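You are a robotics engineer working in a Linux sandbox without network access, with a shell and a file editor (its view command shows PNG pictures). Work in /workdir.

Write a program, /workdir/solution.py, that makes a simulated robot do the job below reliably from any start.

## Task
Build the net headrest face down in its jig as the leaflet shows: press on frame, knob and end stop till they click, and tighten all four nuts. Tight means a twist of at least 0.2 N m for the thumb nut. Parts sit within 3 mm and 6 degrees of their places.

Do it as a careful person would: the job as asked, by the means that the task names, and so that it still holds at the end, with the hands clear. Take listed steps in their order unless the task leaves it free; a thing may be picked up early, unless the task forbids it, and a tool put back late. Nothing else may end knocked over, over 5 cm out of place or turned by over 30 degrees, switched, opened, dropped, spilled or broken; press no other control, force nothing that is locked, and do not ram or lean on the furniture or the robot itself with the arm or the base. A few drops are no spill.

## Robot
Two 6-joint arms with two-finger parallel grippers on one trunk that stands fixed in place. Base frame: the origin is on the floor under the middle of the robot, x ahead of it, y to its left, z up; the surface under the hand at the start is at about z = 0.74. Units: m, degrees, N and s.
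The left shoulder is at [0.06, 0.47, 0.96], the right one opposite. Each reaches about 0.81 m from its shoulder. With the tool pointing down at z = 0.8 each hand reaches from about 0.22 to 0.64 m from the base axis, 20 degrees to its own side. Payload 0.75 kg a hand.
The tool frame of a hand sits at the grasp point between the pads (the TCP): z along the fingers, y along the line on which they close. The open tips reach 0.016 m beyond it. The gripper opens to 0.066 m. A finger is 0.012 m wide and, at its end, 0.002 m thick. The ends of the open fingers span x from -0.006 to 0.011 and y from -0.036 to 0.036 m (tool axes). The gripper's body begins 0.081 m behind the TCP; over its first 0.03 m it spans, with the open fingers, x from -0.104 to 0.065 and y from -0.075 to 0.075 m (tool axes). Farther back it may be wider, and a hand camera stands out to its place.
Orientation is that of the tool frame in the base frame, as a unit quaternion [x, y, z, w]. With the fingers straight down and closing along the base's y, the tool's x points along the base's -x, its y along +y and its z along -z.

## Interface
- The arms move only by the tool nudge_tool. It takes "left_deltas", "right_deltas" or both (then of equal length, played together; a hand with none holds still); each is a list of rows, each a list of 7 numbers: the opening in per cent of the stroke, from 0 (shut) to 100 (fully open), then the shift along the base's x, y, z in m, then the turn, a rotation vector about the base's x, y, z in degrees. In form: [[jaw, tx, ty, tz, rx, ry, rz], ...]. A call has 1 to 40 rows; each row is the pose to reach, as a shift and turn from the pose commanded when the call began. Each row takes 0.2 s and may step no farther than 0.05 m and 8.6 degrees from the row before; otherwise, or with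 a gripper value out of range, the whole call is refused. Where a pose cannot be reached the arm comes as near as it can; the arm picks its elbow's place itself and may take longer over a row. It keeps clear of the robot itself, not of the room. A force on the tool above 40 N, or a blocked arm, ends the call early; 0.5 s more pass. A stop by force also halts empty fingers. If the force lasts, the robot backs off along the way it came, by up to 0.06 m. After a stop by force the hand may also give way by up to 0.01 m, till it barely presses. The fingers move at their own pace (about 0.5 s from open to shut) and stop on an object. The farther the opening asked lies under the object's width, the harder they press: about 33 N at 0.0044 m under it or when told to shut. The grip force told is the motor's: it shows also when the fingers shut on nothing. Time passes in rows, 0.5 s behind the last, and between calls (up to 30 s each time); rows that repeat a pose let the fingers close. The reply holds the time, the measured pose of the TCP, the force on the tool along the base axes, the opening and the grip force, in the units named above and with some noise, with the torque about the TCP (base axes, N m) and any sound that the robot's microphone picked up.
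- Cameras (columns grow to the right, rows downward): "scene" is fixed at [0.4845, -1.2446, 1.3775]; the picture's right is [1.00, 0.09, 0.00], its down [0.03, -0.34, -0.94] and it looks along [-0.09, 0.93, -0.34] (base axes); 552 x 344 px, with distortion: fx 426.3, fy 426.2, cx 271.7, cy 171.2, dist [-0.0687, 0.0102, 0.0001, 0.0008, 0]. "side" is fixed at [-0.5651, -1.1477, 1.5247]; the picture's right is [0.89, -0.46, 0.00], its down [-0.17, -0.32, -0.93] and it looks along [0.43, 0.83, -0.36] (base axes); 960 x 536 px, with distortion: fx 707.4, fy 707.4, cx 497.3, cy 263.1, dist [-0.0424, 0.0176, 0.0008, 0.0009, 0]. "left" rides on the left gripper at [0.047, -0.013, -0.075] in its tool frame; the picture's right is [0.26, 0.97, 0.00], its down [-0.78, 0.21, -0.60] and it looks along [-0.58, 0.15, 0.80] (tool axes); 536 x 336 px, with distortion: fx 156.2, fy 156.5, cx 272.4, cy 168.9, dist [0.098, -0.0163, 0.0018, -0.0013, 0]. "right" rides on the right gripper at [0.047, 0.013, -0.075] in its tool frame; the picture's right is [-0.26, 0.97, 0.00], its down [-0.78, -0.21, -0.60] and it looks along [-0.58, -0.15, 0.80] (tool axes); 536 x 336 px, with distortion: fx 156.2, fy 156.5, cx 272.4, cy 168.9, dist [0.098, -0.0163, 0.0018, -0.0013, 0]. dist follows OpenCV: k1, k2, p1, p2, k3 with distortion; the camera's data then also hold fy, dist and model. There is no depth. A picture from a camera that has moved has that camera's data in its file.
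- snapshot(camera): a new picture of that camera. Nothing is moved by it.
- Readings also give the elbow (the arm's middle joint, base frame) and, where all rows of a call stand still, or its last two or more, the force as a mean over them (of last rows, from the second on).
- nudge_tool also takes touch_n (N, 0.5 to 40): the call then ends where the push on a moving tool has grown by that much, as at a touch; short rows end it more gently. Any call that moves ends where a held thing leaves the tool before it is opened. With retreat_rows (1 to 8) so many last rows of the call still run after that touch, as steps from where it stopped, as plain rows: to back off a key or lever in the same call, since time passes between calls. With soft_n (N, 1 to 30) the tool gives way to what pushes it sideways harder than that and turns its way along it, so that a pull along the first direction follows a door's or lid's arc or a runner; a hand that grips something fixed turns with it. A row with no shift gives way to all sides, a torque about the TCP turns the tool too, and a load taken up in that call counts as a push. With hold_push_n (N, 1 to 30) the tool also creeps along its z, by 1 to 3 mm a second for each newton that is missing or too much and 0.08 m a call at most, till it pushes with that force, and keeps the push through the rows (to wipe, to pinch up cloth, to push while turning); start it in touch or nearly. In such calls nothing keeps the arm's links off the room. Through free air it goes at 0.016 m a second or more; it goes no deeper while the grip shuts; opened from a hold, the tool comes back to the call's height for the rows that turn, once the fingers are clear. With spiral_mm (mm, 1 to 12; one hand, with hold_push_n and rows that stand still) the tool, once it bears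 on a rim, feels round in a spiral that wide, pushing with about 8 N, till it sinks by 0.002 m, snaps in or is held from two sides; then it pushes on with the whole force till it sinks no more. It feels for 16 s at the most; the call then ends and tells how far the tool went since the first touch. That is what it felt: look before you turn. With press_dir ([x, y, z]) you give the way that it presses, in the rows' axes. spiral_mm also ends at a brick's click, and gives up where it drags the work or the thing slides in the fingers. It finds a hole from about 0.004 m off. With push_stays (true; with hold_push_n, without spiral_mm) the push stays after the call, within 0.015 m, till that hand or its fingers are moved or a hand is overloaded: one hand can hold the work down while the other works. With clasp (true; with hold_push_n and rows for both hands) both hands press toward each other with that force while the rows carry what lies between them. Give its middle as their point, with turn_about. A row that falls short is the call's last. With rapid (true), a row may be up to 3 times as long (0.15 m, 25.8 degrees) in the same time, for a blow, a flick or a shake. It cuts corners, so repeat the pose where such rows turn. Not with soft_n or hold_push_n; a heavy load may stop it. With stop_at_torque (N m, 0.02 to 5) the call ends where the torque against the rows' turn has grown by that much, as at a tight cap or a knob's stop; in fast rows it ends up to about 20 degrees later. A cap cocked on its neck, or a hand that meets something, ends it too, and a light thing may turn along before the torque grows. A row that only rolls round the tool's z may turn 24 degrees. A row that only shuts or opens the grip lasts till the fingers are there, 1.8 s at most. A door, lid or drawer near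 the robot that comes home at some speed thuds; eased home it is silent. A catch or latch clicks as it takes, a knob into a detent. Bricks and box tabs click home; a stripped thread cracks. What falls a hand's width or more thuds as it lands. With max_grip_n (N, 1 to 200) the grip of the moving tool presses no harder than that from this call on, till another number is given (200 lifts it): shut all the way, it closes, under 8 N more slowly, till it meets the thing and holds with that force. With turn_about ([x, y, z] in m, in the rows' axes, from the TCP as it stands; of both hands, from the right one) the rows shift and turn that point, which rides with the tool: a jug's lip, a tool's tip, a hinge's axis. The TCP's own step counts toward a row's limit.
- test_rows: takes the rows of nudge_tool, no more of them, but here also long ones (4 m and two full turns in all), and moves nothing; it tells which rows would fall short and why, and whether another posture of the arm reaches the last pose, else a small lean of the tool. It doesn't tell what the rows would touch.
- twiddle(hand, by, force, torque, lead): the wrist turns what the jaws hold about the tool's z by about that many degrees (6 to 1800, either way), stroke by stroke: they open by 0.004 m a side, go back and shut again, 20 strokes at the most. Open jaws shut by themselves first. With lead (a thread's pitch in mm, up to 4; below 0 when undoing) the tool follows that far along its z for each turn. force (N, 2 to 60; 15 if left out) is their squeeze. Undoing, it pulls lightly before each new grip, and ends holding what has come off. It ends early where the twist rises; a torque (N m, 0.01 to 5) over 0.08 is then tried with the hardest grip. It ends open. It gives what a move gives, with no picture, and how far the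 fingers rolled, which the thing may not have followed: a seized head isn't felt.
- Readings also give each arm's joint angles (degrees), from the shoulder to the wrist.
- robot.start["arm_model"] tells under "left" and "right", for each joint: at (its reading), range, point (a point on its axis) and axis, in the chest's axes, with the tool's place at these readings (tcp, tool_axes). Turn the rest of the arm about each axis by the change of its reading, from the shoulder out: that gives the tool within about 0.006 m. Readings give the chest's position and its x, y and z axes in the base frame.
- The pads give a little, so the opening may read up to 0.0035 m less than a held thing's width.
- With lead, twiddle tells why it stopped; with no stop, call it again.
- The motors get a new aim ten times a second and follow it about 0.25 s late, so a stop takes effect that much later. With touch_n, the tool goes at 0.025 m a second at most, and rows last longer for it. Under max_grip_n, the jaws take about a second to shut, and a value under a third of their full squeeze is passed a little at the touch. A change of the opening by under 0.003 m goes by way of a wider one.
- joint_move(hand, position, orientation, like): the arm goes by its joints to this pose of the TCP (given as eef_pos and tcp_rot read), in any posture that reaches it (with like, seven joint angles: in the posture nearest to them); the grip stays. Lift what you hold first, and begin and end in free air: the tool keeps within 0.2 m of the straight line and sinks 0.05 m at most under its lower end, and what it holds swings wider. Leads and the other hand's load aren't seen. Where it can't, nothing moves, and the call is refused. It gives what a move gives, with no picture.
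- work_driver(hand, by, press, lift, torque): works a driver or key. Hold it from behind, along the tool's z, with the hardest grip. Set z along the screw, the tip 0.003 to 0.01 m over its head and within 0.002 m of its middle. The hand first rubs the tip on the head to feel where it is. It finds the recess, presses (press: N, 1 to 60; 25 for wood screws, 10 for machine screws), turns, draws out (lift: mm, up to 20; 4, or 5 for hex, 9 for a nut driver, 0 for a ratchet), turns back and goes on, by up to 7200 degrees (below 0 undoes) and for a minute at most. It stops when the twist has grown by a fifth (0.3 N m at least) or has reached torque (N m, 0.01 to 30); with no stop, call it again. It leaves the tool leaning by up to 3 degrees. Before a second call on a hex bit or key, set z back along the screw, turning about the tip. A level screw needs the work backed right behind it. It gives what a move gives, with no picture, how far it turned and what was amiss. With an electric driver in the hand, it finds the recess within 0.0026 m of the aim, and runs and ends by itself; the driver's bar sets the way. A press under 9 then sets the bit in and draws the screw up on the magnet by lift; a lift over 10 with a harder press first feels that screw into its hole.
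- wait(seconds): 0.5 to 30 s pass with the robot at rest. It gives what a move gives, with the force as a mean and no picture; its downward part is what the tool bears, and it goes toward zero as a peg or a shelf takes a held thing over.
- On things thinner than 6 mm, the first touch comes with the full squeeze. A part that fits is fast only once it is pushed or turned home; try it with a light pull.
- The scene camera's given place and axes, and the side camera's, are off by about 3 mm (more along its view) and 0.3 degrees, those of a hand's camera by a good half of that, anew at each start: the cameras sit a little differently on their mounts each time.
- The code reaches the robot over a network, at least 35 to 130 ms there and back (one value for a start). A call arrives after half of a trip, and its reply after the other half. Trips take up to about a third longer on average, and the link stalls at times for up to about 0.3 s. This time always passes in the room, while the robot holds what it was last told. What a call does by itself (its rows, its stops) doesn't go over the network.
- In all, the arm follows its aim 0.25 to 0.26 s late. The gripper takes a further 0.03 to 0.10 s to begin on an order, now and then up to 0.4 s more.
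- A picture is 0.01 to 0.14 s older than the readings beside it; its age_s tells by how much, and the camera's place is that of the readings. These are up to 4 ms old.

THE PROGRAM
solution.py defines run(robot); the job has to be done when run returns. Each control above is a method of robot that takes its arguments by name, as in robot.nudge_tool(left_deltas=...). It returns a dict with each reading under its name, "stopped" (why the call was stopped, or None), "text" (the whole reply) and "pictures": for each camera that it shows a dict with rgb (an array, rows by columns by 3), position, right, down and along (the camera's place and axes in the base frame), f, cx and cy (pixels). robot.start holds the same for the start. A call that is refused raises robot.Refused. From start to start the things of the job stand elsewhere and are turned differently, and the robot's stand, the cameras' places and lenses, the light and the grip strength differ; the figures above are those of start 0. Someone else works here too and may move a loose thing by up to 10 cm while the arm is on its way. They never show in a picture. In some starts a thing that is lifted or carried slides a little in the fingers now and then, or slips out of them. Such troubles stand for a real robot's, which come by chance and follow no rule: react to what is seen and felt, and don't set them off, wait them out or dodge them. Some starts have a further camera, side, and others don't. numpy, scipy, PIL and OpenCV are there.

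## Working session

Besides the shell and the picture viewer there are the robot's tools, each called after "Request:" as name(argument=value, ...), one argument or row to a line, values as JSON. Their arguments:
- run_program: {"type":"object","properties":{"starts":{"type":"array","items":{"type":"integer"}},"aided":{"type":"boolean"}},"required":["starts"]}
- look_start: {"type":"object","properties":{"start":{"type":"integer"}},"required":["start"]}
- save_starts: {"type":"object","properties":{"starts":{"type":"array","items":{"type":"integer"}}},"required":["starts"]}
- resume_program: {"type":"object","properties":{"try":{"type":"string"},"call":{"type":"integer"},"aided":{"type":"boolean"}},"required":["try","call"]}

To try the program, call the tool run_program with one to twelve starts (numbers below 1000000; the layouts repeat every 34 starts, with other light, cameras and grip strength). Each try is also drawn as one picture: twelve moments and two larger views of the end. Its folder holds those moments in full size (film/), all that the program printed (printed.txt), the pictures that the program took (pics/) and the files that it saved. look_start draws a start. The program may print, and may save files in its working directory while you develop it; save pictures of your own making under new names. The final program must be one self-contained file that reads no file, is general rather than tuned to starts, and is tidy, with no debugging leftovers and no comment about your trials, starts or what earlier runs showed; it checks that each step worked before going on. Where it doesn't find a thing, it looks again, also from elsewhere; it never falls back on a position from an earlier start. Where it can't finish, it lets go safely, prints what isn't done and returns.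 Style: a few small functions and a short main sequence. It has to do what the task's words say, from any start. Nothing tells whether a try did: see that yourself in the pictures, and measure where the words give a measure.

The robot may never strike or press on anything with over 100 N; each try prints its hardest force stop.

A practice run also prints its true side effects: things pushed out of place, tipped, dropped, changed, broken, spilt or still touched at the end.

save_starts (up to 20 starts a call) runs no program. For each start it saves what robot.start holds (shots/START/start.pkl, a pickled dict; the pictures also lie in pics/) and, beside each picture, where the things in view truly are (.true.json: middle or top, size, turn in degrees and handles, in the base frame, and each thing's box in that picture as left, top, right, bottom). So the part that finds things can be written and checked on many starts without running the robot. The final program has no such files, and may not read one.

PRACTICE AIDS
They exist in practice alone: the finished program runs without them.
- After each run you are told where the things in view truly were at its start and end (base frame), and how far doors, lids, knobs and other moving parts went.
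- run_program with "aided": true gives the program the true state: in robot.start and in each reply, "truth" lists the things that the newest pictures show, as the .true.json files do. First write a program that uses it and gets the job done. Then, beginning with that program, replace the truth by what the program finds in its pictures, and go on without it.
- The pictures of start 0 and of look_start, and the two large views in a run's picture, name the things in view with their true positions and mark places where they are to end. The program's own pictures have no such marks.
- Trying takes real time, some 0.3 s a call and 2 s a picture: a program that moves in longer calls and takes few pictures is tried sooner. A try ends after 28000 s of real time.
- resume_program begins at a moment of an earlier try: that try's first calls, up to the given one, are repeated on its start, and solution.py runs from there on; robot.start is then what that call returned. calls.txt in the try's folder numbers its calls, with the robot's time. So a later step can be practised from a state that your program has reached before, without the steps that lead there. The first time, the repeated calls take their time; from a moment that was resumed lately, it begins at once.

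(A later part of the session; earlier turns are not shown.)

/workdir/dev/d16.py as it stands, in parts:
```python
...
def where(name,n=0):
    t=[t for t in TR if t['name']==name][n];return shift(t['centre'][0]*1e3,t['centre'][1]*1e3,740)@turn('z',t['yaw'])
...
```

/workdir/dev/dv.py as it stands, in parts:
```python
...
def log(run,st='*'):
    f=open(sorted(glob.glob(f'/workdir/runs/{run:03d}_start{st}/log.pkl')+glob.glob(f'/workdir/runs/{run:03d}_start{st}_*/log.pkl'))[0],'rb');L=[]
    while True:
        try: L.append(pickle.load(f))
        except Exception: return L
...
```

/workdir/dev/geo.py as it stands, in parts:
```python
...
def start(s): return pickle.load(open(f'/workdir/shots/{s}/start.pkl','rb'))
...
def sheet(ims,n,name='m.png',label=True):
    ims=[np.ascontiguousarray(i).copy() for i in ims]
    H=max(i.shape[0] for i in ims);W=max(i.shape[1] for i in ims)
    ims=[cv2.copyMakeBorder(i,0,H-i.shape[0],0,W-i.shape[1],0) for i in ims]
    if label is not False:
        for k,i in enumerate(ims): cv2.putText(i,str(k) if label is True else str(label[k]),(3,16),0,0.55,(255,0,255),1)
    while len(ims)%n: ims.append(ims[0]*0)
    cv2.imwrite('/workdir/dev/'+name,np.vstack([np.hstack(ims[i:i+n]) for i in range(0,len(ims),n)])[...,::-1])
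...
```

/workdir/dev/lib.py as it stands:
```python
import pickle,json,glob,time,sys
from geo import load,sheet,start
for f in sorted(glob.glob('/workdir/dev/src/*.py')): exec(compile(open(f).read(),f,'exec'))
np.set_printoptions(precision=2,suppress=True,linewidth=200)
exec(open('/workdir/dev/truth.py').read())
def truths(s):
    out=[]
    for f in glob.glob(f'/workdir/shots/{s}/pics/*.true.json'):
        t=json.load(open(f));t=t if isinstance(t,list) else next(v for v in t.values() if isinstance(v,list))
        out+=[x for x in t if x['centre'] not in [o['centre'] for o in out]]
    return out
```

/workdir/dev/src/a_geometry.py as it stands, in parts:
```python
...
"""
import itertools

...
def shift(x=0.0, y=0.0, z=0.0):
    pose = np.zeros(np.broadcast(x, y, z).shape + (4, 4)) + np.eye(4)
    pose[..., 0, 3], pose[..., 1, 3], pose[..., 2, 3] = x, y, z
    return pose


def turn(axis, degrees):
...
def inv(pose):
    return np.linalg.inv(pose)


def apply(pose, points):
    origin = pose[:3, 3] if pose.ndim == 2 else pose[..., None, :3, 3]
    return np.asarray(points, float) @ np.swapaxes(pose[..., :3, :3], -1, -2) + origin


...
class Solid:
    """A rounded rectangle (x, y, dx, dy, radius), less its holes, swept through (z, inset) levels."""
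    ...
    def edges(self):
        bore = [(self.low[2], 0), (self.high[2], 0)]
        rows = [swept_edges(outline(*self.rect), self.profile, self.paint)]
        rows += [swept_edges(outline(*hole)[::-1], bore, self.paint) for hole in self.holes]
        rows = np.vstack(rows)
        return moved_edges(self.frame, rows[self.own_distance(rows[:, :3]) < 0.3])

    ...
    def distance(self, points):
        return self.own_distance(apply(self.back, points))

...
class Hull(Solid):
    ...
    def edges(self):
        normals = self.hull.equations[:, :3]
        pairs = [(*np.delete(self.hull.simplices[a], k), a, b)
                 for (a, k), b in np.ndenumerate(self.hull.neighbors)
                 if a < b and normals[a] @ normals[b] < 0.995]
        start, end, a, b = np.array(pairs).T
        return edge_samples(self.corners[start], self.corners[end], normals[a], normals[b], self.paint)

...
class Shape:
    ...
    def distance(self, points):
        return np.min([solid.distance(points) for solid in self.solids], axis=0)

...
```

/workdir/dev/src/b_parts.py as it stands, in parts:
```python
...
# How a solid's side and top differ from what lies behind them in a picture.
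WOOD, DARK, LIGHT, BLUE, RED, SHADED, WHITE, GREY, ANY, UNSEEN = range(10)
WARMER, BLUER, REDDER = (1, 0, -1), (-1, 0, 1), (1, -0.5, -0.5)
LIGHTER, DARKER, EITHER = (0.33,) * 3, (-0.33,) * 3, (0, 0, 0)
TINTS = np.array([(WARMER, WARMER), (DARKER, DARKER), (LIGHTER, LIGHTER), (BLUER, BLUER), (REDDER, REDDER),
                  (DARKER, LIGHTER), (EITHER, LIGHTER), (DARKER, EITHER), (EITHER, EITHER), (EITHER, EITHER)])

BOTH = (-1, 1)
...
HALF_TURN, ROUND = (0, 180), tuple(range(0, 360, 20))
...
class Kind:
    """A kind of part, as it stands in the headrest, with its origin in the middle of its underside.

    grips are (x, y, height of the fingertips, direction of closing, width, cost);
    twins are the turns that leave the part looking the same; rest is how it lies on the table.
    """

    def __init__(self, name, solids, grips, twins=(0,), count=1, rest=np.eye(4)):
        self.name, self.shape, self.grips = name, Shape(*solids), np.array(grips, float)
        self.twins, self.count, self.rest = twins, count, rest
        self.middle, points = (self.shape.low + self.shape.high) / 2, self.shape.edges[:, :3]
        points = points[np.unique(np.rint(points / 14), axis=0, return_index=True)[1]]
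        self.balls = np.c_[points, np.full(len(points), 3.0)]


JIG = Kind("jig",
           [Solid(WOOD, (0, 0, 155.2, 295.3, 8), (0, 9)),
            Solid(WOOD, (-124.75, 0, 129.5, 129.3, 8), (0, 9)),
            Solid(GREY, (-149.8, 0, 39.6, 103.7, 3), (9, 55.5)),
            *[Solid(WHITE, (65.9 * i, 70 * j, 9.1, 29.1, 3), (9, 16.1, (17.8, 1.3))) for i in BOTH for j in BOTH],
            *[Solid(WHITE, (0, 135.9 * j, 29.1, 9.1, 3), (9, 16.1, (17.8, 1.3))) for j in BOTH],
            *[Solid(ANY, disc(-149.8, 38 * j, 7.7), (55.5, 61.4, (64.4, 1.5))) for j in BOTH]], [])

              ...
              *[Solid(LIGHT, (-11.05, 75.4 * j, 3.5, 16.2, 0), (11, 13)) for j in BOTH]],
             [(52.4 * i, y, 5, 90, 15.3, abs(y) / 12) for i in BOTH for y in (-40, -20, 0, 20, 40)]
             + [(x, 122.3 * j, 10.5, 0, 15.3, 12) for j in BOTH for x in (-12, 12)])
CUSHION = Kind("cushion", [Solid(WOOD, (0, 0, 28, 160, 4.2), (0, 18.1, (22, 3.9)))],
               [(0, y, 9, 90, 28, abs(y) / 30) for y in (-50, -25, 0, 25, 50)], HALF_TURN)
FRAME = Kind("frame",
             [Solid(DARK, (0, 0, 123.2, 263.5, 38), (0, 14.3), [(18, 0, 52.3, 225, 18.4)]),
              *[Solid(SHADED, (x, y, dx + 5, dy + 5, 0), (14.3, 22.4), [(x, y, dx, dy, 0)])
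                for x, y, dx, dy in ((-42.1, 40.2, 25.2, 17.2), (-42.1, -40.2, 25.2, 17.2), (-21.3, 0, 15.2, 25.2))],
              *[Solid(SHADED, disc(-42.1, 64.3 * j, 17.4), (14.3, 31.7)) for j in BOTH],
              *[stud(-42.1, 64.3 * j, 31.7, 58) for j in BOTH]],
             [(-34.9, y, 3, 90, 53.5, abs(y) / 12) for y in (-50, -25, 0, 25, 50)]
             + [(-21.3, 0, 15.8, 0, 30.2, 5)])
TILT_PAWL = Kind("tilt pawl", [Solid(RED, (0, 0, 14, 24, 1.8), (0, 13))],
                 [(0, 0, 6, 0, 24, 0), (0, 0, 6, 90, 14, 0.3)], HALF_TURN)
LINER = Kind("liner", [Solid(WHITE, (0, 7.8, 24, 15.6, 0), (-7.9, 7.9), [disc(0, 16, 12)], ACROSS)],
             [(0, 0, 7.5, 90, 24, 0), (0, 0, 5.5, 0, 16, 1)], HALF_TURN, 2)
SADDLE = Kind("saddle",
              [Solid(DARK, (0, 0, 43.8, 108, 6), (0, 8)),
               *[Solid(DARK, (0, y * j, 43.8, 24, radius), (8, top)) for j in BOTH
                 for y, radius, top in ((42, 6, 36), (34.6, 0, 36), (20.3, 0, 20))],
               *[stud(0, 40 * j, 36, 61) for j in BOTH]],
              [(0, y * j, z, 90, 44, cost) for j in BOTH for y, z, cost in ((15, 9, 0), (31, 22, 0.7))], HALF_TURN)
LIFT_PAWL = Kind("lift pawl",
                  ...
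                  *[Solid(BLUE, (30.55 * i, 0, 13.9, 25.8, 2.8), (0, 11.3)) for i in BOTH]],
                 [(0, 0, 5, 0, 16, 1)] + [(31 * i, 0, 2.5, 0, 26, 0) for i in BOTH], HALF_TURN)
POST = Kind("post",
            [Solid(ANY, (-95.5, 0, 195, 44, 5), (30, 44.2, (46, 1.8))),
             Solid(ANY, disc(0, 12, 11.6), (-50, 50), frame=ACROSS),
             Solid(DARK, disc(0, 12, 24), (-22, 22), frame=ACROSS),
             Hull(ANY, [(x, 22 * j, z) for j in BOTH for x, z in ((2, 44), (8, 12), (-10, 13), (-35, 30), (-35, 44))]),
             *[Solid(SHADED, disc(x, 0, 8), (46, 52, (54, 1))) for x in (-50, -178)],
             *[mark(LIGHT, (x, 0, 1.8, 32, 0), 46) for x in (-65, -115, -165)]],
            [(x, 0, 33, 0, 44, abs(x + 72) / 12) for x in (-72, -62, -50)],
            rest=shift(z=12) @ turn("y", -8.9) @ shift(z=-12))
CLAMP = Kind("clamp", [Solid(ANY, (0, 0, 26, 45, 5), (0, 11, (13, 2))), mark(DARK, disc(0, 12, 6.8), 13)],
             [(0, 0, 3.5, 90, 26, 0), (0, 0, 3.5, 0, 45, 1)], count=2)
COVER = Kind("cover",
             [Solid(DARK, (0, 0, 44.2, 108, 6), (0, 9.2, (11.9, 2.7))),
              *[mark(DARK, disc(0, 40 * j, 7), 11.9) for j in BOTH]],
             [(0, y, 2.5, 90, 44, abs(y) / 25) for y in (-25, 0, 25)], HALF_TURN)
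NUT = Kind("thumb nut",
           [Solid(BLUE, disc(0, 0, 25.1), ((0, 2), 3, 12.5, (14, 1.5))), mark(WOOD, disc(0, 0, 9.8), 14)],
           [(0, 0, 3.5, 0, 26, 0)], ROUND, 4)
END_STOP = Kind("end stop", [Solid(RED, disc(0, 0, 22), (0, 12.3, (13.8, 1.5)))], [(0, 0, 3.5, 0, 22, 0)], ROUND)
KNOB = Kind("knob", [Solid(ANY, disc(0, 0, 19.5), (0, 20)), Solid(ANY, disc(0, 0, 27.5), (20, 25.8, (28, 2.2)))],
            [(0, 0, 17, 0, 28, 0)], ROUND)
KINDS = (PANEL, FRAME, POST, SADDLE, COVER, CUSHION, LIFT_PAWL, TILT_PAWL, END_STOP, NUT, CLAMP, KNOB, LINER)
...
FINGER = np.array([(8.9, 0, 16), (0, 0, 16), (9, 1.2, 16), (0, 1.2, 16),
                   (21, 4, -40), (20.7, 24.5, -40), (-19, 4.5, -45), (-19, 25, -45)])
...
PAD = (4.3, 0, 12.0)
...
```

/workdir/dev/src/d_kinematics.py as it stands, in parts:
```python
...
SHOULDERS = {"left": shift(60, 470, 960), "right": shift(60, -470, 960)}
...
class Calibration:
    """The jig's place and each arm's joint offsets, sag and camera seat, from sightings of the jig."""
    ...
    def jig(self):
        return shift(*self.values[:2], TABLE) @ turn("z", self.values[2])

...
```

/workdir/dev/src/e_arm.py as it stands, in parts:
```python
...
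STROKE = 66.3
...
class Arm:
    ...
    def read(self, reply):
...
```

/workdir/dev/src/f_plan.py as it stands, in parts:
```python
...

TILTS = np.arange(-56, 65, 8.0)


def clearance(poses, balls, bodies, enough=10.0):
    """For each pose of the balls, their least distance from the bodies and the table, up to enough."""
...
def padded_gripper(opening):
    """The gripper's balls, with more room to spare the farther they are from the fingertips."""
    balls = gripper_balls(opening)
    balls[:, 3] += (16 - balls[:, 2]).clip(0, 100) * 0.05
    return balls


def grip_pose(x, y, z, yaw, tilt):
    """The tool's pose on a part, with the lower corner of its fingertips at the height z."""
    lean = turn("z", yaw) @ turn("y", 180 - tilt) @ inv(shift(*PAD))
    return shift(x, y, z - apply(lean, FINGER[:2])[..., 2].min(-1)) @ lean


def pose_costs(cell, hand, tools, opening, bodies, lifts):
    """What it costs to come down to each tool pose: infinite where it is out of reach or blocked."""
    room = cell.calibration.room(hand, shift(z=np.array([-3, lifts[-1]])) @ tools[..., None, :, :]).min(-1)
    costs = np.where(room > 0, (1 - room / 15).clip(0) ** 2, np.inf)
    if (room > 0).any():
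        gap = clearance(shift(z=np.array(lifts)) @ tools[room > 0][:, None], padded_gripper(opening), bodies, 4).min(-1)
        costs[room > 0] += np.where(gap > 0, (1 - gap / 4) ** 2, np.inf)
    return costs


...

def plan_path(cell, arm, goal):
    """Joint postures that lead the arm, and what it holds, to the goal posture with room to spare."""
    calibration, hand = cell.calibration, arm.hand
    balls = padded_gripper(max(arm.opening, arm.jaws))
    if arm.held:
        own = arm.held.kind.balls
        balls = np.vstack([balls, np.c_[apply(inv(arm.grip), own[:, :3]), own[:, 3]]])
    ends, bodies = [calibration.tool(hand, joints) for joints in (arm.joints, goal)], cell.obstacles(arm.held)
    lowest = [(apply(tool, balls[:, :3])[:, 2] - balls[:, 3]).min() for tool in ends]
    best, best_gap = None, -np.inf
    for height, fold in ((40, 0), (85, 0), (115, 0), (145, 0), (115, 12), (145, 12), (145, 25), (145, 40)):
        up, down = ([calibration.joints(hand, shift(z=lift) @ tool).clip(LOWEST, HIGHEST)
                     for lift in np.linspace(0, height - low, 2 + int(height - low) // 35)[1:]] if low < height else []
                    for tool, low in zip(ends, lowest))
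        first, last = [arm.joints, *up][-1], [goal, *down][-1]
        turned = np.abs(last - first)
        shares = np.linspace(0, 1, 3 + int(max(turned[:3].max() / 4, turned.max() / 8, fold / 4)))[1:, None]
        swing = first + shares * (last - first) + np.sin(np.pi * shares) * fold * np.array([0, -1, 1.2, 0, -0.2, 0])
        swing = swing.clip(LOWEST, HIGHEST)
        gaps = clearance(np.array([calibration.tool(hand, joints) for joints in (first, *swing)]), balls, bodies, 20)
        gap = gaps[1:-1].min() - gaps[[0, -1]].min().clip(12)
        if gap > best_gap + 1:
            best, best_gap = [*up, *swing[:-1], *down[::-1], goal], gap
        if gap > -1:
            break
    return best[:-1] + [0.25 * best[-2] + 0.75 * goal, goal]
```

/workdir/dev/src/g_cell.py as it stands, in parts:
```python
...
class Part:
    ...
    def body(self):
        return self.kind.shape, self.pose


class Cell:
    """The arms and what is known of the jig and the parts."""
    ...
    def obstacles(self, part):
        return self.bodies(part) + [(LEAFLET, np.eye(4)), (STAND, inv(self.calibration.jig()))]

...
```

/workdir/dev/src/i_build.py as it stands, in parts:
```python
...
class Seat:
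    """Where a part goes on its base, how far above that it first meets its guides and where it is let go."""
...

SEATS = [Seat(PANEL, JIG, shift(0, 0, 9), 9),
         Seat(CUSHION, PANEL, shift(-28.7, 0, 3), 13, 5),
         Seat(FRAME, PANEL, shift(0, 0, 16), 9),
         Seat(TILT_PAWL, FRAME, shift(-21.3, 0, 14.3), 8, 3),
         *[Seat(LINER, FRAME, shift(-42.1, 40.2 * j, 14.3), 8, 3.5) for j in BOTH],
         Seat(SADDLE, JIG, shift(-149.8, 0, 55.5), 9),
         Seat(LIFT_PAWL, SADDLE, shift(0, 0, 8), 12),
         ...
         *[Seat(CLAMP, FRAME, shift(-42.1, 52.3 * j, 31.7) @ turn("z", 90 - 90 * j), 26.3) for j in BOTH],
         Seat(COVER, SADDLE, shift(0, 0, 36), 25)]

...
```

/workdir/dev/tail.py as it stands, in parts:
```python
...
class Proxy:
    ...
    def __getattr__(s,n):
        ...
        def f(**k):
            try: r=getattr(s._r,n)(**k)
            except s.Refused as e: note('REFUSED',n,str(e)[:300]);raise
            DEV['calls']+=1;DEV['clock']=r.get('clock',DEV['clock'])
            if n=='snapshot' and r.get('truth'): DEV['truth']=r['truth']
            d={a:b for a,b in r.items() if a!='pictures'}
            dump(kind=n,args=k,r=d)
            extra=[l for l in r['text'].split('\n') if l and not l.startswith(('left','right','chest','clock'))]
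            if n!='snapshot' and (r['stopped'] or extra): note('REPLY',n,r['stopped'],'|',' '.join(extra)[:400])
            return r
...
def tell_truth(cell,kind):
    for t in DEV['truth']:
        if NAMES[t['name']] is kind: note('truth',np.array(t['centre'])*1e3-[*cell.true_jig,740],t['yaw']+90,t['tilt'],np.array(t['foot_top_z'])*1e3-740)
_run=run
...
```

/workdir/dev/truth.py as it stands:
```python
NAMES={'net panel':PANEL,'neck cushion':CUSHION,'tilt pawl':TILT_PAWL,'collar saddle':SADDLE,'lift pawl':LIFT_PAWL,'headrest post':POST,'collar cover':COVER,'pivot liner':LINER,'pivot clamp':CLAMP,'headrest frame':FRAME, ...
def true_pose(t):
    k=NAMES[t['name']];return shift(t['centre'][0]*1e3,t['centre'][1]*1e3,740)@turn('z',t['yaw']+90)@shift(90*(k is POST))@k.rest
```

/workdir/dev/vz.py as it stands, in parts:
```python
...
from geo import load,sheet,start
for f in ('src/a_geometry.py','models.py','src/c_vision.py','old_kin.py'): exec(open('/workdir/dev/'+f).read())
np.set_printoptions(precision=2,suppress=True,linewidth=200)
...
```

```bash
cd /workdir/dev; python - <<'E'
p='src/f_plan.py';s=open(p).read()
a=s.index('def pose_costs');b=s.index('def plan_path')
s=s[:a]+'''@functools.cache
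def grips_of(kind):
    """The tool poses, widths and costs of all the ways to hold a kind of part."""
    poses, widths, costs = [], [], []
    for (x, y, z, yaw, width, cost), flip in itertools.product(kind.grips, (0,) if 180 in kind.twins else HALF_TURN):
        grips = grip_pose(x, y, z, yaw + flip, TILTS)
        fits = clearance(shift(z=100) @ grips, padded_gripper(width + 12), [(kind.shape, shift(z=100))]) > 0
        poses += list(grips[fits])
        widths += [width] * fits.sum()
        costs += list((cost + ((TILTS + 8) / 30) ** 2 + (TILTS.clip(16) / 16 - 1) ** 2 / 2)[fits])
    return np.array(poses), np.array(widths), np.array(costs)


def reach_costs(cell, hand, tools):
    room = np.minimum(*(cell.calibration.room(hand, shift(z=z) @ tools) for z in (-3, 30)))
    return np.where(room > 0, 1.5 * (1 - room / 15).clip(0) ** 2, np.inf)


def grip_costs(cell, hand, part, pose, spare, lowest=0.0):
    """For each twin and grip, what it costs to come down on a part at pose with jaws that are wider by spare."""
    grips, widths, _ = grips_of(part.kind)
    tools = (pose @ turn("z", part.kind.twins))[:, None] @ grips
    costs = reach_costs(cell, hand, tools)
    for width in set(widths):
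        some = np.isfinite(costs) & (widths == width)
        if some.any():
            gap = clearance(shift(z=[lowest, lowest + 12, 32]) @ tools[some][:, None],
                            padded_gripper(min(width + spare, STROKE)), cell.obstacles(part), 4).min(-1)
            costs[some] += np.where(gap > 0, 1.5 * (1 - gap / 4) ** 2, np.inf)
    return costs


class Plan:
    """A way for one hand to take a part from one pose to another."""

    def __init__(self, cell, hand, part, start, goal, sunk=0.0):
        grips, widths, costs = grips_of(part.kind)
        take = np.array([grip_costs(cell, hand, part, start, spare) + extra for spare, extra in SPARES])
        put = grip_costs(cell, hand, part, goal, 6, sunk)
        self.take_costs, self.put_costs = costs + take.min((0, 1)), costs + put.min(0)
        k = np.argmin(self.take_costs + put.min(0))
        spare, twin = np.unravel_index(take[..., k].argmin(), take.shape[:2])
        self.hand, self.part, self.cost = hand, part, self.take_costs[k] + put[:, k].min()
        self.grip, self.width, self.opening = grips[k], widths[k], min(widths[k] + SPARES[spare][0], STROKE)
        self.start = start @ turn("z", part.kind.twins[twin])
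        self.goal = goal @ turn("z", part.kind.twins[put[:, k].argmin()])


def cheapest(plans):
    return min(plans, key=lambda plan: plan.cost)


def plan_carry(cell, *what):
    return cheapest(Plan(cell, hand, *what) for hand in SHOULDERS)


def free_spots(kind, bodies):
    """Poses on the table where a kind of part has room, and how much it has."""
    x, y = np.mgrid[-400:300:5, -700:700:5]
    points = np.stack([np.dstack([x, y, np.full(x.shape, z)]) for z in (3, 25)])
    gaps = np.min([shape.distance(apply(inv(pose), points)).min(0) for shape, pose in bodies], axis=0)
    gaps = np.minimum(gaps, np.minimum(x + 303, 580 - np.abs(y)))
    yaws = np.arange(0, 360 / len(kind.twins), 22.5)
    spots = shift(*np.mgrid[-270:100:15, -480:481:20])[..., None, :, :] @ turn("z", yaws)
    spots = spots.reshape(-1, 4, 4) @ shift(*-kind.middle[:2]) @ kind.rest
    cells = np.rint((apply(spots, kind.balls[:, :3])[..., :2] + [400, 700]) / 5).astype(int)
    room = gaps[cells[..., 0], cells[..., 1]].min(1)
    return spots[room > 12], room[room > 12]


def spot_costs(cell, hand, kind, spots, costs):
    """Roughly what it costs to reach each spot with one of the grips that cost least elsewhere."""
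    some = np.argsort(costs)[:2 + 16 // len(kind.twins)]
    some = some[np.isfinite(costs[some])]
    tools = spots[:, None, None] @ (turn("z", kind.twins)[:, None] @ grips_of(kind)[0][some])
    return np.min(reach_costs(cell, hand, tools) + costs[some], axis=(1, 2), initial=np.inf)


def plan_route(cell, part, goal, sunk):
    """One carry that brings a part to its goal, or two with a change of grip on the table between them."""
    plans = [Plan(cell, hand, part, part.pose, goal, sunk) for hand in SHOULDERS]
    route, cost = [cheapest(plans)], cheapest(plans).cost - DETOUR
    if cost < min(plan.put_costs.min() for plan in plans):
        return route
    spots, room = free_spots(part.kind, cell.obstacles(part))
    some = np.random.default_rng(0).permutation(len(spots))[:2000]
    spots, cramped = spots[some], (1 - room[some] / 35).clip(0) * 2
    first = np.min([spot_costs(cell, plan.hand, part.kind, spots, plan.take_costs) for plan in plans], axis=0)
    second = np.min([spot_costs(cell, plan.hand, part.kind, spots, plan.put_costs) for plan in plans], axis=0)
    guesses = first / 3 + second + cramped
    for k in np.argsort(guesses)[:8]:
        if guesses[k] + 0.5 < cost:
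            legs = [plan_carry(cell, part, part.pose, spots[k]), plan_carry(cell, part, spots[k], goal, sunk)]
            if legs[0].cost / 3 + legs[1].cost + cramped[k] < cost:
                route, cost = legs, legs[0].cost / 3 + legs[1].cost + cramped[k]
    return route


'''+s[b:]
s=s.replace("TILTS = np.arange(-56, 65, 8.0)\n","TILTS = np.arange(-56, 65, 8.0)\nSPARES = ((20, 0), (11, 0.7))\nDETOUR = 3.0\n")
open(p,'w').write(s)
p='src/a_geometry.py';s=open(p).read();s=s.replace("import itertools","import functools\nimport itertools");open(p,'w').write(s)
p='src/b_parts.py';s=open(p).read()
s=s.replace("(0, 9)),","(0, 10)),").replace("(9, 55.5))","(10, 56.3))").replace("(9, 16.1, (17.8, 1.3))","(10, 17, (18.7, 1.3))").replace("(55.5, 61.4, (64.4, 1.5))","(56.3, 62.2, (65.2, 1.5))")
s=s.replace("WARMER, BLUER, REDDER = (1, 0, -1),","WARMER, BLUER, REDDER = (1, 0, -1),").replace("GREY, ANY, UNSEEN = range(10)","GREY, YELLOW, ANY, UNSEEN = range(11)").replace("(DARKER, EITHER), (EITHER, EITHER), (EITHER, EITHER)])","(DARKER, EITHER), (YELLOWER, YELLOWER),\n                  (EITHER, EITHER), (EITHER, EITHER)])").replace("WARMER, BLUER, REDDER = (1, 0, -1), (-1, 0, 1), (1, -0.5, -0.5)","WARMER, YELLOWER, BLUER, REDDER = (1, 0, -1), (0.8, 0.4, -0.9), (-1, 0, 1), (1, -0.5, -0.5)").replace('Kind("cushion", [Solid(WOOD','Kind("cushion", [Solid(YELLOW')
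open(p,'w').write(s)
p='src/i_build.py';s=open(p).read()
s=s.replace("shift(0, 0, 9), 9)","shift(0, 0, 10), 9)").replace("shift(-28.7, 0, 3), 13, 5)","shift(-28.7, 0, 2.3), 13.7, 5.5)").replace("shift(-149.8, 0, 55.5)","shift(-149.8, 0, 56.3)")
s=s.replace("Seat(COVER, SADDLE, shift(0, 0, 36), 25)]","""Seat(COVER, SADDLE, shift(0, 0, 36), 25),
         *[Seat(NUT, FRAME, shift(-42.1, 64.3 * j, 44.7), 13.3) for j in BOTH],
         *[Seat(NUT, SADDLE, shift(0, 40 * j, 48), 13) for j in BOTH],
         Seat(END_STOP, POST, shift(-178, 0, 46), 8),
         Seat(KNOB, POST, shift(-50, 0, 46), 8)]""")
open(p,'w').write(s)
E
sed -i "s/if NAMES\[t\['name'\]\] is kind/if NAMES.get(t['name']) is kind/" tail.py
cat > t.py <<'E'
from lib import *
print('   ',' '.join(f'{s.kind.name.split()[-1][:7]:7}' for s in SEATS))
ALL=(6,11,16,24,26,33,12,4,5,19,9,18,0,1,15,25,28,8,10,13,14,17,20,21,22,23,29,30,32,27,2,3,7,31)
def fake(s):
    T=truths(s);c=Cell.__new__(Cell);c.jig=Part(JIG,np.eye(4));c.calibration=Calibration();c.calibration.values[:2]=np.array([t for t in T if t['name']=='headrest post'][0]['centre'][:2])*1e3+[47,396]
    c.parts=[Part(NAMES[t['name']],inv(c.calibration.jig())@true_pose(t)) for t in T if t['name'] in NAMES];return c
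if __name__=='__main__':
  for s in eval(sys.argv[1]):
    c=fake(s);o=[];t0=time.time()
    for seat in SEATS:
        g=next(p for p in (c.jig,*c.parts) if p.kind is seat.base).pose@seat.pose
        P=[plan_route(c,p,g,seat.sunk) for p in c.parts if p.kind is seat.kind and not p.placed]
        if not P: o.append('?      ');continue
        r=min(P,key=lambda r:sum(p.cost+DETOUR for p in r));pl=r[-1];p=pl.part
        if not np.isfinite(pl.cost):
            Q=[Plan(c,h,p,p.pose,g,seat.sunk) for h in SHOULDERS];o.append('XX'+''.join('-'if np.isinf(x.min()) else n for q in Q for n,x in (('t',q.take_costs),('p',q.put_costs)))+'X')
        else: o.append(f"{pl.hand[0]}{np.degrees(np.arcsin(-pl.grip[2,0])):+03.0f}{'/*'[len(r)-1]}{pl.cost:<2.0f}")
        p.pose=g;p.placed=True
    print(f'{s:3}',*o,'%.0f'%(time.time()-t0),flush=True)
E
export OMP_NUM_THREADS=1 OPENBLAS_NUM_THREADS=1; python t.py "ALL[:17]" > a.txt & python t.py "ALL[17:]" > b.txt; wait; cat a.txt; tail -n +2 b.txt
```

```text
    panel   cushion frame   pawl    liner   liner   saddle  pawl    post    clamp   clamp   cover   nut     nut     nut     nut     stop    knob   
  6 l-08/0  r-24/3  l-08/0  r-32/3  l+00/0  r-40/2  r-08/0  r-16/0  r-32/4  l-08*0  XX-p--X r-08/1  r-16/0  l+16/1  ?       ?       r-08/0  l-08/0  6
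 11 l-08/0  r-32/3  l+00/0  l-16*1  r-24/0  l-08*0  r-08/0  r-16/0  r-32/4  l-08*0  l-16/0  r-08/1  l-08/0  l+00/0  ?       ?       r-08/0  l+00/1  8
 16 l-08/0  r-32/2  l-08/0  r-32/3  l+00/0  r-40/2  r-08/1  r-16/0  r-32/4  l-08/0  l-08*0  r-08/1  l-08/0  l-32/1  ?       ?       r-08/0  r-16/0  5
 24 l-08/0  r-40/3  l+00/0  r-32/3  r-24/0  l+16/1  r-08/0  r-16/0  r-32/4  XX-p-pX XX-p--X r-08/1  l-08/0  l-08/0  ?       ?       r-08/0  l-08/0  5
 26 l-08/0  r-16/2  l-08/0  l-16/2  r-08/0  l-08/0  r-08/0  r-24/1  r+00/0  l+16/1  XX-p--X r-08/1  r-08/0  l-08/0  ?       ?       l+16/2  l-08/0  4
 33 l-08/0  r-16/2  l+00/1  r-24/2  r-08*0  ?       r-08/0  r-16/0  r+00/0  r+08/0  l-08/0  r-08/1  l-16/0  l-16/0  r+08/0  ?       r-08/0  l-08/0  7
 12 l-08/1  l-08*1  l-08/0  l-16*1  l-16/0  l-08*0  r-16/0  r-16/1  XX-pt-X r-24/1  l-08/0  r-16/1  r-24/0  l-24/1  ?       ?       r-08/0  l-08/0  5
  4 l-16/0  l-16*1  l-16/0  l-16*1  l-24/0  l-08*0  r-40/2  l-16*0  XX-pt-X l+16/2  l+08/0  r-40/2  l-16/0  l-32/1  ?       ?       r-24/0  l-08/0  6
  5 l-16/0  r-32/3  l-16/1  r-32/3  r-16/0  l-08/1  r-24/1  r+16/2  r-08/2  r-16*0  l-08*0  r-08/1  r-08/0  l-08/0  ?       ?       r-08/0  l-08/0  4
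 19 l-16/0  r-24/3  l-24/1  r-32/3  r-16/0  l-08/0  r-08/0  r-16/0  r-08/2  r-16*0  l+08/0  r-08/1  r-08/0  l-08/0  ?       ?       r-08/0  l-08/0  5
  9 l-16/0  l-24*2  l-16/2  l-24*1  l-24/1  l-16*0  r-32/2  r-32/2  XX-pt-X r-40*2  l+00*1  r-24/1  l-24/1  l-16/0  ?       ?       r-16/0  l-08/0  8
 18 l-08/1  l-24*2  l-24/1  l-24*1  l-24*1  l-16*0  XX-p-pX r-32/1  XX-pt-X r-40*2  l-08*0  r-24/1  l-24/1  l+24/3  ?       ?       r-16/0  l-08/0  9
  0 l-24/2  r-24/2  l-32*1  r-24/1  r-08/0  l-16/1  r-08/0  r-16/0  r+00/0  r+08*1  l-16/0  r-08/1  r-24/0  l-16/0  ?       ?       r-08/0  l-16/0  7
  1 l-24/2  r-24/2  l-32/1  r-24/1  r-08/0  XX-p-pX r-08/0  r-16/0  r+00/0  r-08/0  l+16/1  r-08/1  l-40/2  r+24/3  ?       ?       r-08/0  l-16/0  3
 15 l-32/2  r-24/2  l-32/1  r-24/1  r-08/0  r-24/1  r-08/0  r-16/0  r+00/0  r-08*0  l-16*0  r-08/1  r-08/0  l-16/0  ?       ?       r-16/0  l-16/0  5
 25 l-32/1  r-16/2  l-40/2  r-24/1  r-08/0  l+24/2  r+16/1  r-16/0  r+00/0  r+08/1  l-16*0  r-08/1  r-08/0  l-16/0  ?       ?       r-08/0  l-16/0  5
 28 l-32/1  r+16/2  l-32/2  r-24/3  r-08/0  XX-p-pX r+00/0  r-16/0  r+00/0  r+00*0  XX-p--X r-08/1  r-08/0  l-16/0  ?       ?       r-08/0  l-16/0  5
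  8 l-24/2  l-32*4  l-40/3  l-32*3  l-40/3  l-24*1  r-16/0  r-16/0  r-32*3  r-24/1  l-16/0  r-16/1  r-16/0  l-16/0  ?       ?       r-08/0  l-16/0  7
 10 l-32/1  r+40/8  l-32*2  l+32/6  r-32/1  l-24/1  r-16/0  r-16/1  l-16*2  r-32*1  l-24/0  r-16/1  r-16/0  l-16*0  ?       ?       r-08/0  l-16/0  8
 13 l-24/2  r-40/6  l-40/2  l-32/3  r-32/1  l-24*1  r-24/0  r-16/0  r-32*3  r-32*1  l-24*0  r-16/1  r-16/0  l-16/0  ?       ?       r-08/0  l-16/0  5
 14 l-32/1  r-32/5  l-32/2  l-32*3  l-40/3  l-24/1  r-32/1  r-16/0  r-32*3  r-40*1  l-24/0  r-16/1  r-16/0  l-16/0  ?       ?       r-08/0  l-16/0  5
 17 l-32/1  r-40/5  l-32/3  l-40*3  r-32/1  l-24*1  r-32/3  r-16/0  r-32*3  r-32*1  l-24*0  r-16/1  r-16/0  l-16/0  ?       ?       r-08/0  l-16/0  5
 20 l-32/1  r-40/5  l-32*2  l-32/3  r-32/1  l-16/1  r-32/2  r-16/0  r-32*3  r-32*1  l-24*0  r-16/1  r-16/0  l-08/0  ?       ?       l-08/0  l-16/0  5
 21 l-32/1  r-32/5  l-32/3  l-32*3  r-32/1  l-24*1  r-24/2  r-16/0  r-32*3  r-32*1  l-16/0  r-08/1  r-16/0  l-16/0  ?       ?       r-08/0  l-16/0  7
 22 l-32/1  r-40/5  l-32*2  l-40/3  r-32/1  l-24/1  r-24/0  r-16/0  r-32*3  r-32*1  l-24*0  r-16/1  r-24/0  l-16/0  ?       ?       r-08/0  l-16/0  6
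 23 l-24/2  r-40/5  l-32*2  l-32/3  r-32/1  l-24*1  r-24/0  r-16/0  r-32*3  r-32*1  l-24*0  r-16/1  r-16/0  l-16/0  ?       ?       r-08/0  l-16/0  7
 29 l-32/2  r+40/7  l-40/2  l-40*3  r-32/1  l-24/1  r-16/0  r-16/0  r-32*3  r-24/1  l+16/1  r-16/1  r-16/0  l-16/0  ?       ?       r-08/0  l-24/0  3
 30 l-32/1  r-40/5  l-32*2  l-32*3  r-32/1  l-24/1  r-24/1  r-16/0  r-32*3  r-32*1  l-24*0  r-16/1  r-16/0  l-16*0  ?       ?       r-08/0  l-16/0  7
 32 l-24/2  l-40*4  l-32*2  l-32*3  r-32/1  l-24*1  r-16/0  l+16/2  r-32*3  r-32*1  l-24/0  r-16/1  r-16/0  l-16/0  ?       ?       r-08/0  l-16/0  8
 27 l-32/14 r+24/3  XXt--pX r-16/2  r-16/0  r+24/3  r-08/0  r-16/0  r+00/0  r+00/1  l+48*7  r-08/1  r-32/2  l-32/1  ?       ?       r-08/0  l-32/1  6
  2 l-40/15 XX--t-X XXt---X XXt-t-X r-40/2  XX--t-X r-16/1  r-16/0  r+24/5  r-32*2  XXt---X r-16/1  r-24/1  XX-p--X ?       ?       r-08/0  l-32/1  7
  3 l-32/14 XX--t-X XXt---X XX--t-X r-40/2  XXt-t-X r-24/1  r-16/0  r+24/5  r-40*2  XXt---X r-16/1  r-24/0  l-40/1  ?       ?       r-08/0  l-32/1  7
  7 l-32/14 XX--t-X XXt---X XX--t-X r-40/2  XX--t-X r-24/1  r-16/0  r+24/5  r-32*2  XX----X r-16/1  r-24/0  l-32/1  ?       ?       r-08/0  r-24/0  6
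 31 r-16*2  r+24/3  r-40*2  r-08/1  r-08/0  r+08/1  r-08/0  r-16/0  r-08/0  r+00/0  r+00/2  r-08/1  r-08/0  r-08*0  ?       ?       r-16/0  r-08/0  4
```

```bash
cd /workdir/dev; cat > top.py <<'E'
from t import *
def top(c,centre=(-80,0),k=0.6,size=(700,300),extra=()):
    im=np.full((size[1],size[0],3),255,'u1')
    for (sh,p),col in [(b,(0,0,0)) for b in c.obstacles(None)]+[(b,(255,0,0)) for b in extra]:
        P=apply(p,sh.edges[:,:3]);u=np.c_[size[0]/2-k*(P[:,1]-centre[1]),size[1]/2-k*(P[:,0]-centre[0])].astype(int)
        u=u[(u>=0).all(1)&(u<size).all(1)];im[u[:,1],u[:,0]]=col
    return im
def upto(s,n):
    c=fake(s)
    for seat in SEATS[:n]:
        g=next(p for p in (c.jig,*c.parts) if p.kind is seat.base).pose@seat.pose
        P=[p for p in c.parts if p.kind is seat.kind and not p.placed]
        if P: P[0].pose=g;P[0].placed=True
    return c
if __name__=='__main__':
  ims=[];lab=[]
  for s,n in ((6,9),(24,9),(26,9),(18,6),(1,4),(28,4),(28,9),(2,12),(7,9)):
    c=upto(s,n)
    for p in c.parts:
        if p.kind is SEATS[n].kind and np.isinf(min(Plan(c,h,p,p.pose,p.pose).take_costs.min() for h in SHOULDERS)):
            ims.append(top(c,p.pose[:2,3],1.5,(300,300),[p.body()]));lab.append(f'{s} {p.kind.name} {p.pose[:2,3].round()}')
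  sheet(ims,5,label=lab)
E
python top.py
```

```text
    panel   cushion frame   pawl    liner   liner   saddle  pawl    post    clamp   clamp   cover   nut     nut     nut     nut     stop    knob   
```

View /workdir/dev/m.png

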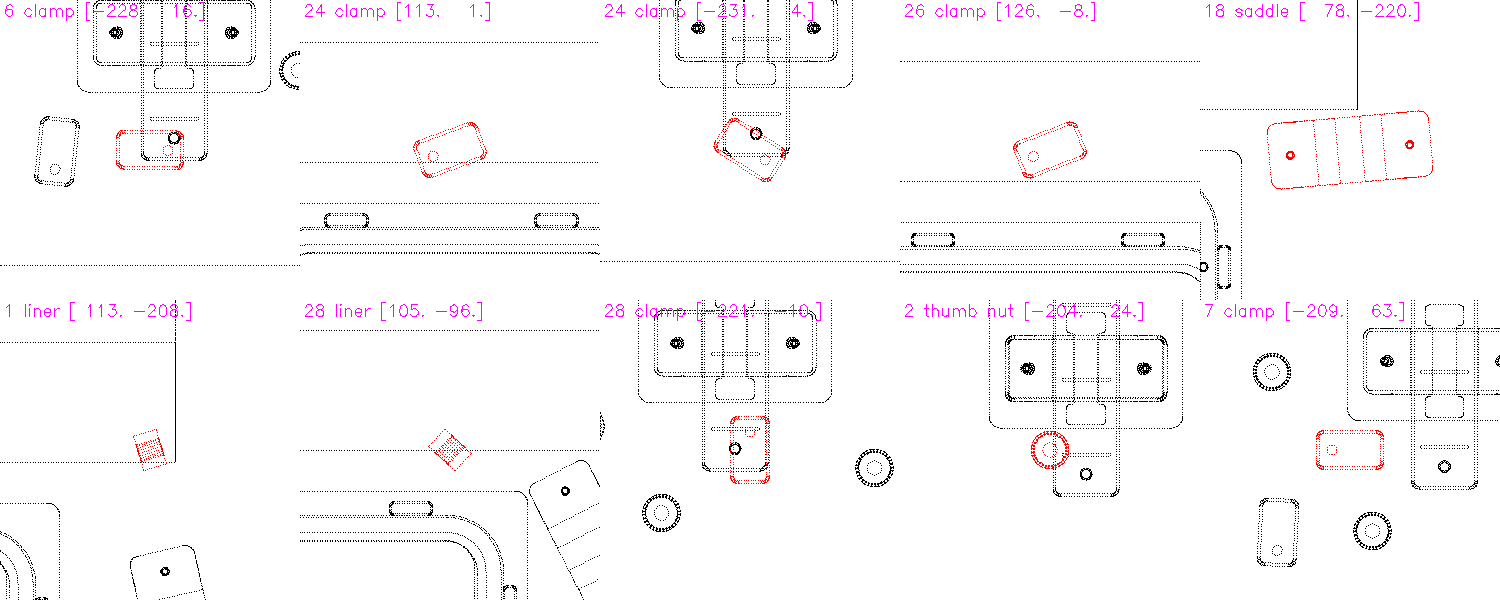

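```bash
cd /workdir/dev; sed -i "s/^print('   ',' '.join/if __name__=='__main__': print('   ',' '.join/" t.py; python - <<'E'
from top import *
import collections
im=top(fake(0),(-40,0),1.1,(1400,700));im[:]=255
seen=collections.Counter()
for s in ALL:
    c=fake(s);J=c.calibration.values[:2]
    for t in truths(s):
        if t['name'] not in NAMES: print(s,J,t)
    for p in c.parts:
        m=apply(p.pose,p.kind.middle);k=KINDS.index(p.kind)
        cv2.putText(im,'PFOSVULTENCKI'[k],(int(700-1.1*m[1])-4,int(350-1.1*(m[0]+40))+4),0,0.4,[(0,0,0),(200,0,0),(0,150,0),(0,0,255),(200,0,200)][k%5],1)
c.parts=[];im=np.minimum(im,top(c,(-40,0),1.1,(1400,700)))
ims=[start(s)['pictures']['scene']['rgb'][120:300,170:450] for s in (24,26,18,1,28,2,31,4,8,27)]
sheet([im,np.vstack([np.hstack(ims[:5]),np.hstack(ims[5:])])],1,label=False)
i=cv2.imread('m.png');cv2.imwrite('m.png',i[:1060])
from dv import log
for r,s in ((12,0),(12,16)):
    print({t['name']:t for l in log(r,s) if l['kind']=='snapshot' for t in l['r'].get('truth') or [] if t['name'] not in NAMES}.values())
E
```

```text
dict_values([])
dict_values([{'name': 'leaflet', 'centre': [0.731, 0.092, 0.873], 'size': [0.42, 0.193, 0.265], 'yaw': -91.0, 'tilt': 0, 'foot_top_z': [0.74, 1.005]}, {'name': 'chair leg', 'centre': [0.251, -0.75, 0.759], 'size': [0.234, 0.03, 0.038], 'yaw': 90.0, 'tilt': 0, 'foot_top_z': [0.74, 0.778]}])
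```

View /workdir/dev/m.png

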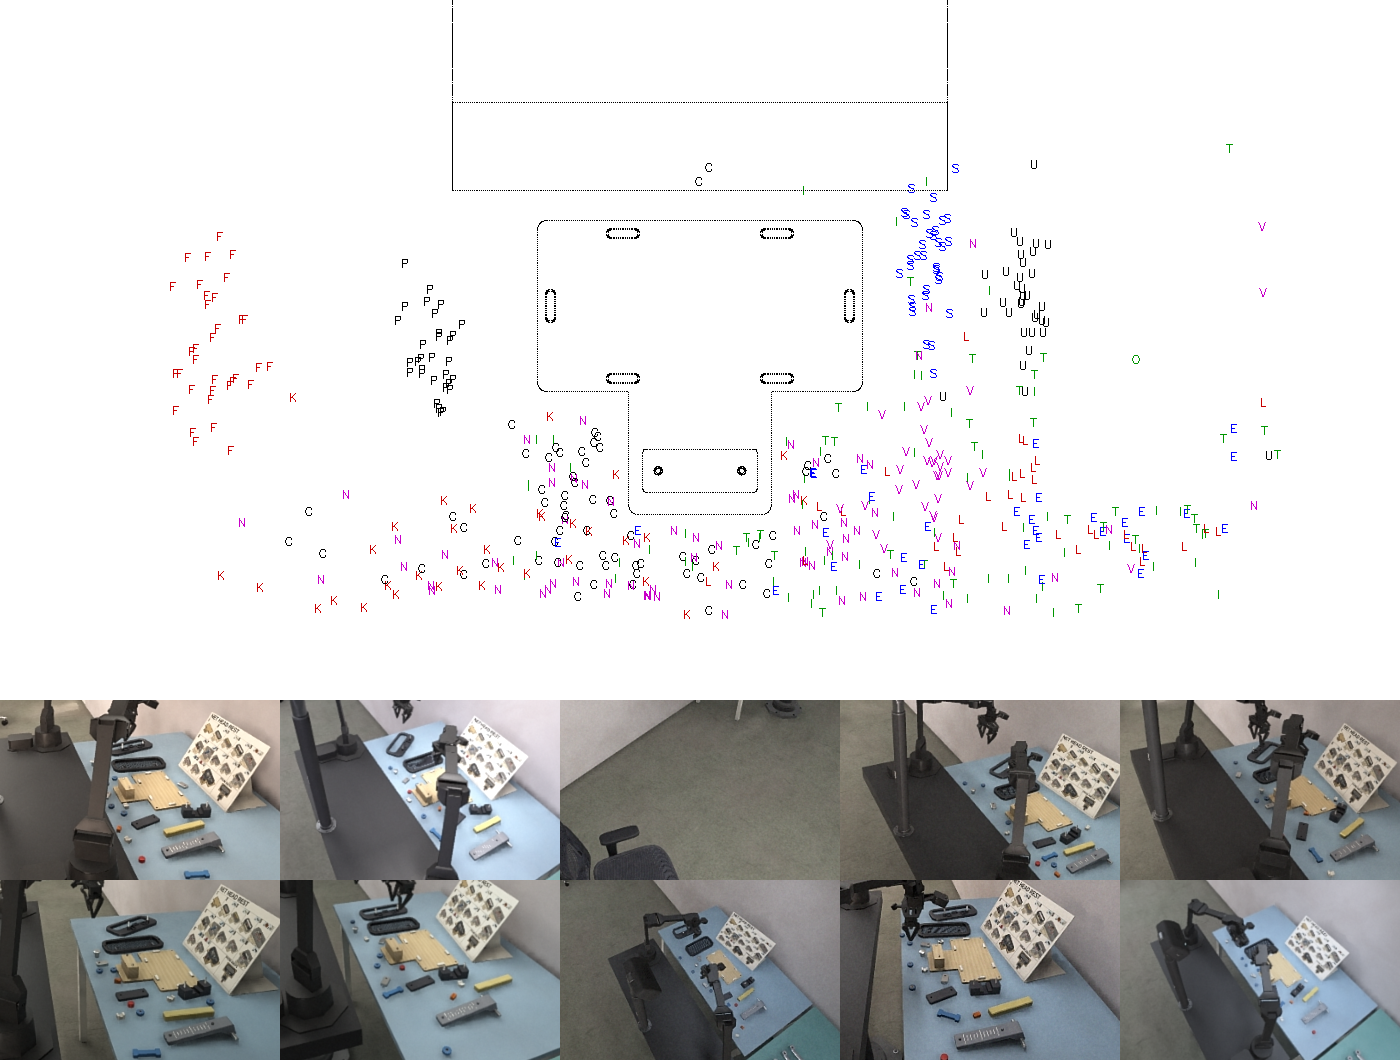

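```bash
cd /workdir/dev; python - <<'E'
def sub(p,*pairs):
    s=open(p).read()
    for a,b in pairs:
        assert a in s,(p,a);s=s.replace(a,b)
    open(p,'w').write(s)
open('ed.py','w').write('''def sub(p,*pairs):
    p='/workdir/dev/'+p;s=open(p).read()
    for a,b in pairs:
        assert a in s,(p,a);s=s.replace(a,b)
    open(p,'w').write(s)
def cut(p,a,b,new):
    p='/workdir/dev/'+p;s=open(p).read();i=s.index(a);j=s.index(b,i+1) if b else len(s);open(p,'w').write(s[:i]+new+s[j:])
''')
from ed import *
sub('src/b_parts.py',
("grips are (x, y, height of the fingertips, direction of closing, width, cost)","grips are (x, y, height of the fingertips, top of the gripped faces, direction of closing, width, cost)"),
("(52.4 * i, y, 5, 90,","(52.4 * i, y, 5, 16, 90,"),("(x, 122.3 * j, 10.5, 0,","(x, 122.3 * j, 10.5, 16, 0,"),
("(0, y, 9, 90, 28,","(0, y, 9, 18.5, 90, 28,"),("(-34.9, y, 3, 90,","(-34.9, y, 3, 14.3, 90,"),("(-21.3, 0, 15.8, 0,","(-21.3, 0, 15.8, 22.4, 0,"),
("(0, 0, 6, 0, 24, 0), (0, 0, 6, 90, 14, 0.3)","(0, 0, 6, 13, 0, 24, 0), (0, 0, 6, 13, 90, 14, 0.3)"),
("(0, 0, 7.5, 90, 24, 0), (0, 0, 5.5, 0, 16, 1)","(0, 0, 7.5, 15.6, 90, 24, 0), (0, 0, 5.5, 11, 0, 16, 1)"),
("[(0, y * j, z, 90, 44, cost) for j in BOTH for y, z, cost in ((15, 9, 0), (31, 22, 0.7))], HALF_TURN)","[(0, y * j, z, top, 90, 44, cost) for j in BOTH for y, z, top, cost in ((15, 8, 20, 0), (31, 21, 36, 0.7))],\n              HALF_TURN)"),
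("(0, 0, 5, 0, 16, 1)] + [(31 * i, 0, 2.5, 0,","(0, 0, 5, 11.3, 0, 16, 1)] + [(31 * i, 0, 2.5, 11.3, 0,"),("(x, 0, 33, 0, 44,","(x, 0, 32.5, 44.5, 0, 44,"),
("(0, 0, 3.5, 90, 26, 0), (0, 0, 3.5, 0, 45, 1)","(0, 0, 3, 11.5, 90, 26, 0), (0, 0, 3, 11.5, 0, 45, 1)"),("(0, y, 2.5, 90, 44,","(0, y, 2.5, 9.5, 90, 44,"),
("(0, 0, 3.5, 0, 26, 0)","(0, 0, 3.5, 12.5, 0, 26, 0)"),("], [(0, 0, 3.5, 0, 22, 0)]","],\n                [(0, 0, 3.5, 12.3, 0, 22, 0)]"),("(0, 0, 17, 0, 28, 0)","(0, 0, 17, 25.8, 0, 28, 0)"))
cut('src/f_plan.py','def grip_pose','def reach_costs','''def grip_pose(x, y, z, top, yaw, width, roll):
    """The tool's poses on a part for all the tilts, with the lowest corner of the fingertips at the height z."""
    opening = width * np.cos(np.radians(roll)) + (top - z) * np.sin(np.radians(abs(roll)))
    lean = turn("x", roll) @ turn("y", 180 - TILTS) @ inv(shift(*PAD))
    tips = apply(lean, FINGER[:2] - [0, np.sign(roll) * opening / 2, 0])
    aside = -np.sign(roll) * width / 2 - tips[..., 1].mean(-1)
    return shift(x, y) @ turn("z", yaw) @ shift(0, aside, z - tips[..., 2].min(-1)) @ lean, opening


@functools.cache
def grips_of(kind):
    """The tool poses, openings and costs of all the ways to hold a kind of part."""
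    poses, openings, costs = [], [], []
    flips, rolls = (0,) if 180 in kind.twins else HALF_TURN, (0,) if kind.twins == ROUND else ROLLS
    for (x, y, z, top, yaw, width, cost), flip, roll in itertools.product(kind.grips, flips, rolls):
        if top - z - width * np.tan(np.radians(abs(roll))) > 2:
            grips, opening = grip_pose(x, y, z, top, yaw + flip, width, roll)
            fits = clearance(shift(z=100) @ grips, padded_gripper(opening + 12), [(kind.shape, shift(z=100))]) > 0
            leaning = ((TILTS + 8) / 30) ** 2 + (TILTS.clip(16) / 16 - 1) ** 2 / 2 + abs(roll) / 2
            poses += list(grips[fits])
            openings += [opening] * fits.sum()
            costs += list(cost + leaning[fits])
    return np.array(poses), np.array(openings), np.array(costs)


''')
sub('src/f_plan.py',("TILTS = np.arange(-56, 65, 8.0)","TILTS, ROLLS = np.arange(-56, 57, 8.0), (-14, -8, 0, 8, 14)"))
E
export OMP_NUM_THREADS=1 OPENBLAS_NUM_THREADS=1; python t.py "[12,4,9,18,10]" > a.txt & python t.py "[27,2,3,7,29]" > b.txt; wait; cat a.txt; tail -n +2 b.txt
```

```text
    panel   cushion frame   pawl    liner   liner   saddle  pawl    post    clamp   clamp   cover   nut     nut     nut     nut     stop    knob   
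 12 l-08/1  l-08*1  l-08/0  l-16*1  l-16/0  l-08*0  r-16/0  r-16/1  r+24*7  r-24/1  l-08/0  r-16/1  r-24/0  l-24/1  ?       ?       r-08/0  l-08/0  9
  4 l-16/0  l-16*1  l-16/0  l-16*1  l-24/0  l-08*0  r-40/2  l-16*0  XX-pt-X l+16/2  l+08/0  r-40/2  l-16/0  l-32/1  ?       ?       r-24/0  l-08/0  11
  9 l-16/0  l-24*2  l-16/2  l-24*1  l-24/1  l-16*0  r-32/2  r-32/2  XX-pt-X r-40*2  l+00*1  r-24/1  l-24/1  l-16/0  ?       ?       r-16/0  l-08/0  16
 18 l-08/1  l-24*2  l-24/1  l-24*1  l-24*1  l-16*0  XX-p-pX r-32/1  XX-pt-X r-40*2  l-08*0  r-24/1  l-24/1  l+24/3  ?       ?       r-16/0  l-08/0  14
 10 l-32/1  r-32/8  l-32*2  l+32/6  r-32/1  l-24/1  r-16/0  r-16/1  l-16*2  r-32*1  l-24/0  r-16/1  r-16/0  l-16*0  ?       ?       r-08/0  l-16/0  16
 27 l-40/10 r+24/3  l-40/11 r-16/2  r-16/0  r+24/3  r-08/0  r-16/0  r+00/0  r+00/1  l-32*6  r-08/1  r-32/2  l-32/1  ?       ?       r-08/0  l-32/1  11
  2 l-31/13 r-32/9  XXt--pX r-40/10 r-40/2  l-31*9  r-16/1  r-16/0  r+24/5  r-32*2  l-40*7  r-16/1  r-24/1  XX-p--X ?       ?       r-08/0  l-32/1  14
  3 l-31/13 r-32/9  XXt--pX r-40/8  r-40/2  l-39/10 r-24/1  r-16/0  r+24/5  r-40*2  l-40*7  r-16/1  r-24/0  l-40/1  ?       ?       r-08/0  l-32/1  11
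  7 l-31/13 r-32/9  XXt--pX r-40/8  r-40/2  l-31*9  r-24/1  r-16/0  r+24/5  r-32*2  l-40/9  r-16/1  r-24/0  l-32/1  ?       ?       r-08/0  r-24/0  13
 29 l-32/2  r+40/7  l-40/2  l-40*3  r-32/1  l-24/1  r-16/0  r-16/0  r+16/6  r-24/1  l+16/1  r-16/1  r-16/0  l-16/0  ?       ?       r-08/0  l-24/0  7
```

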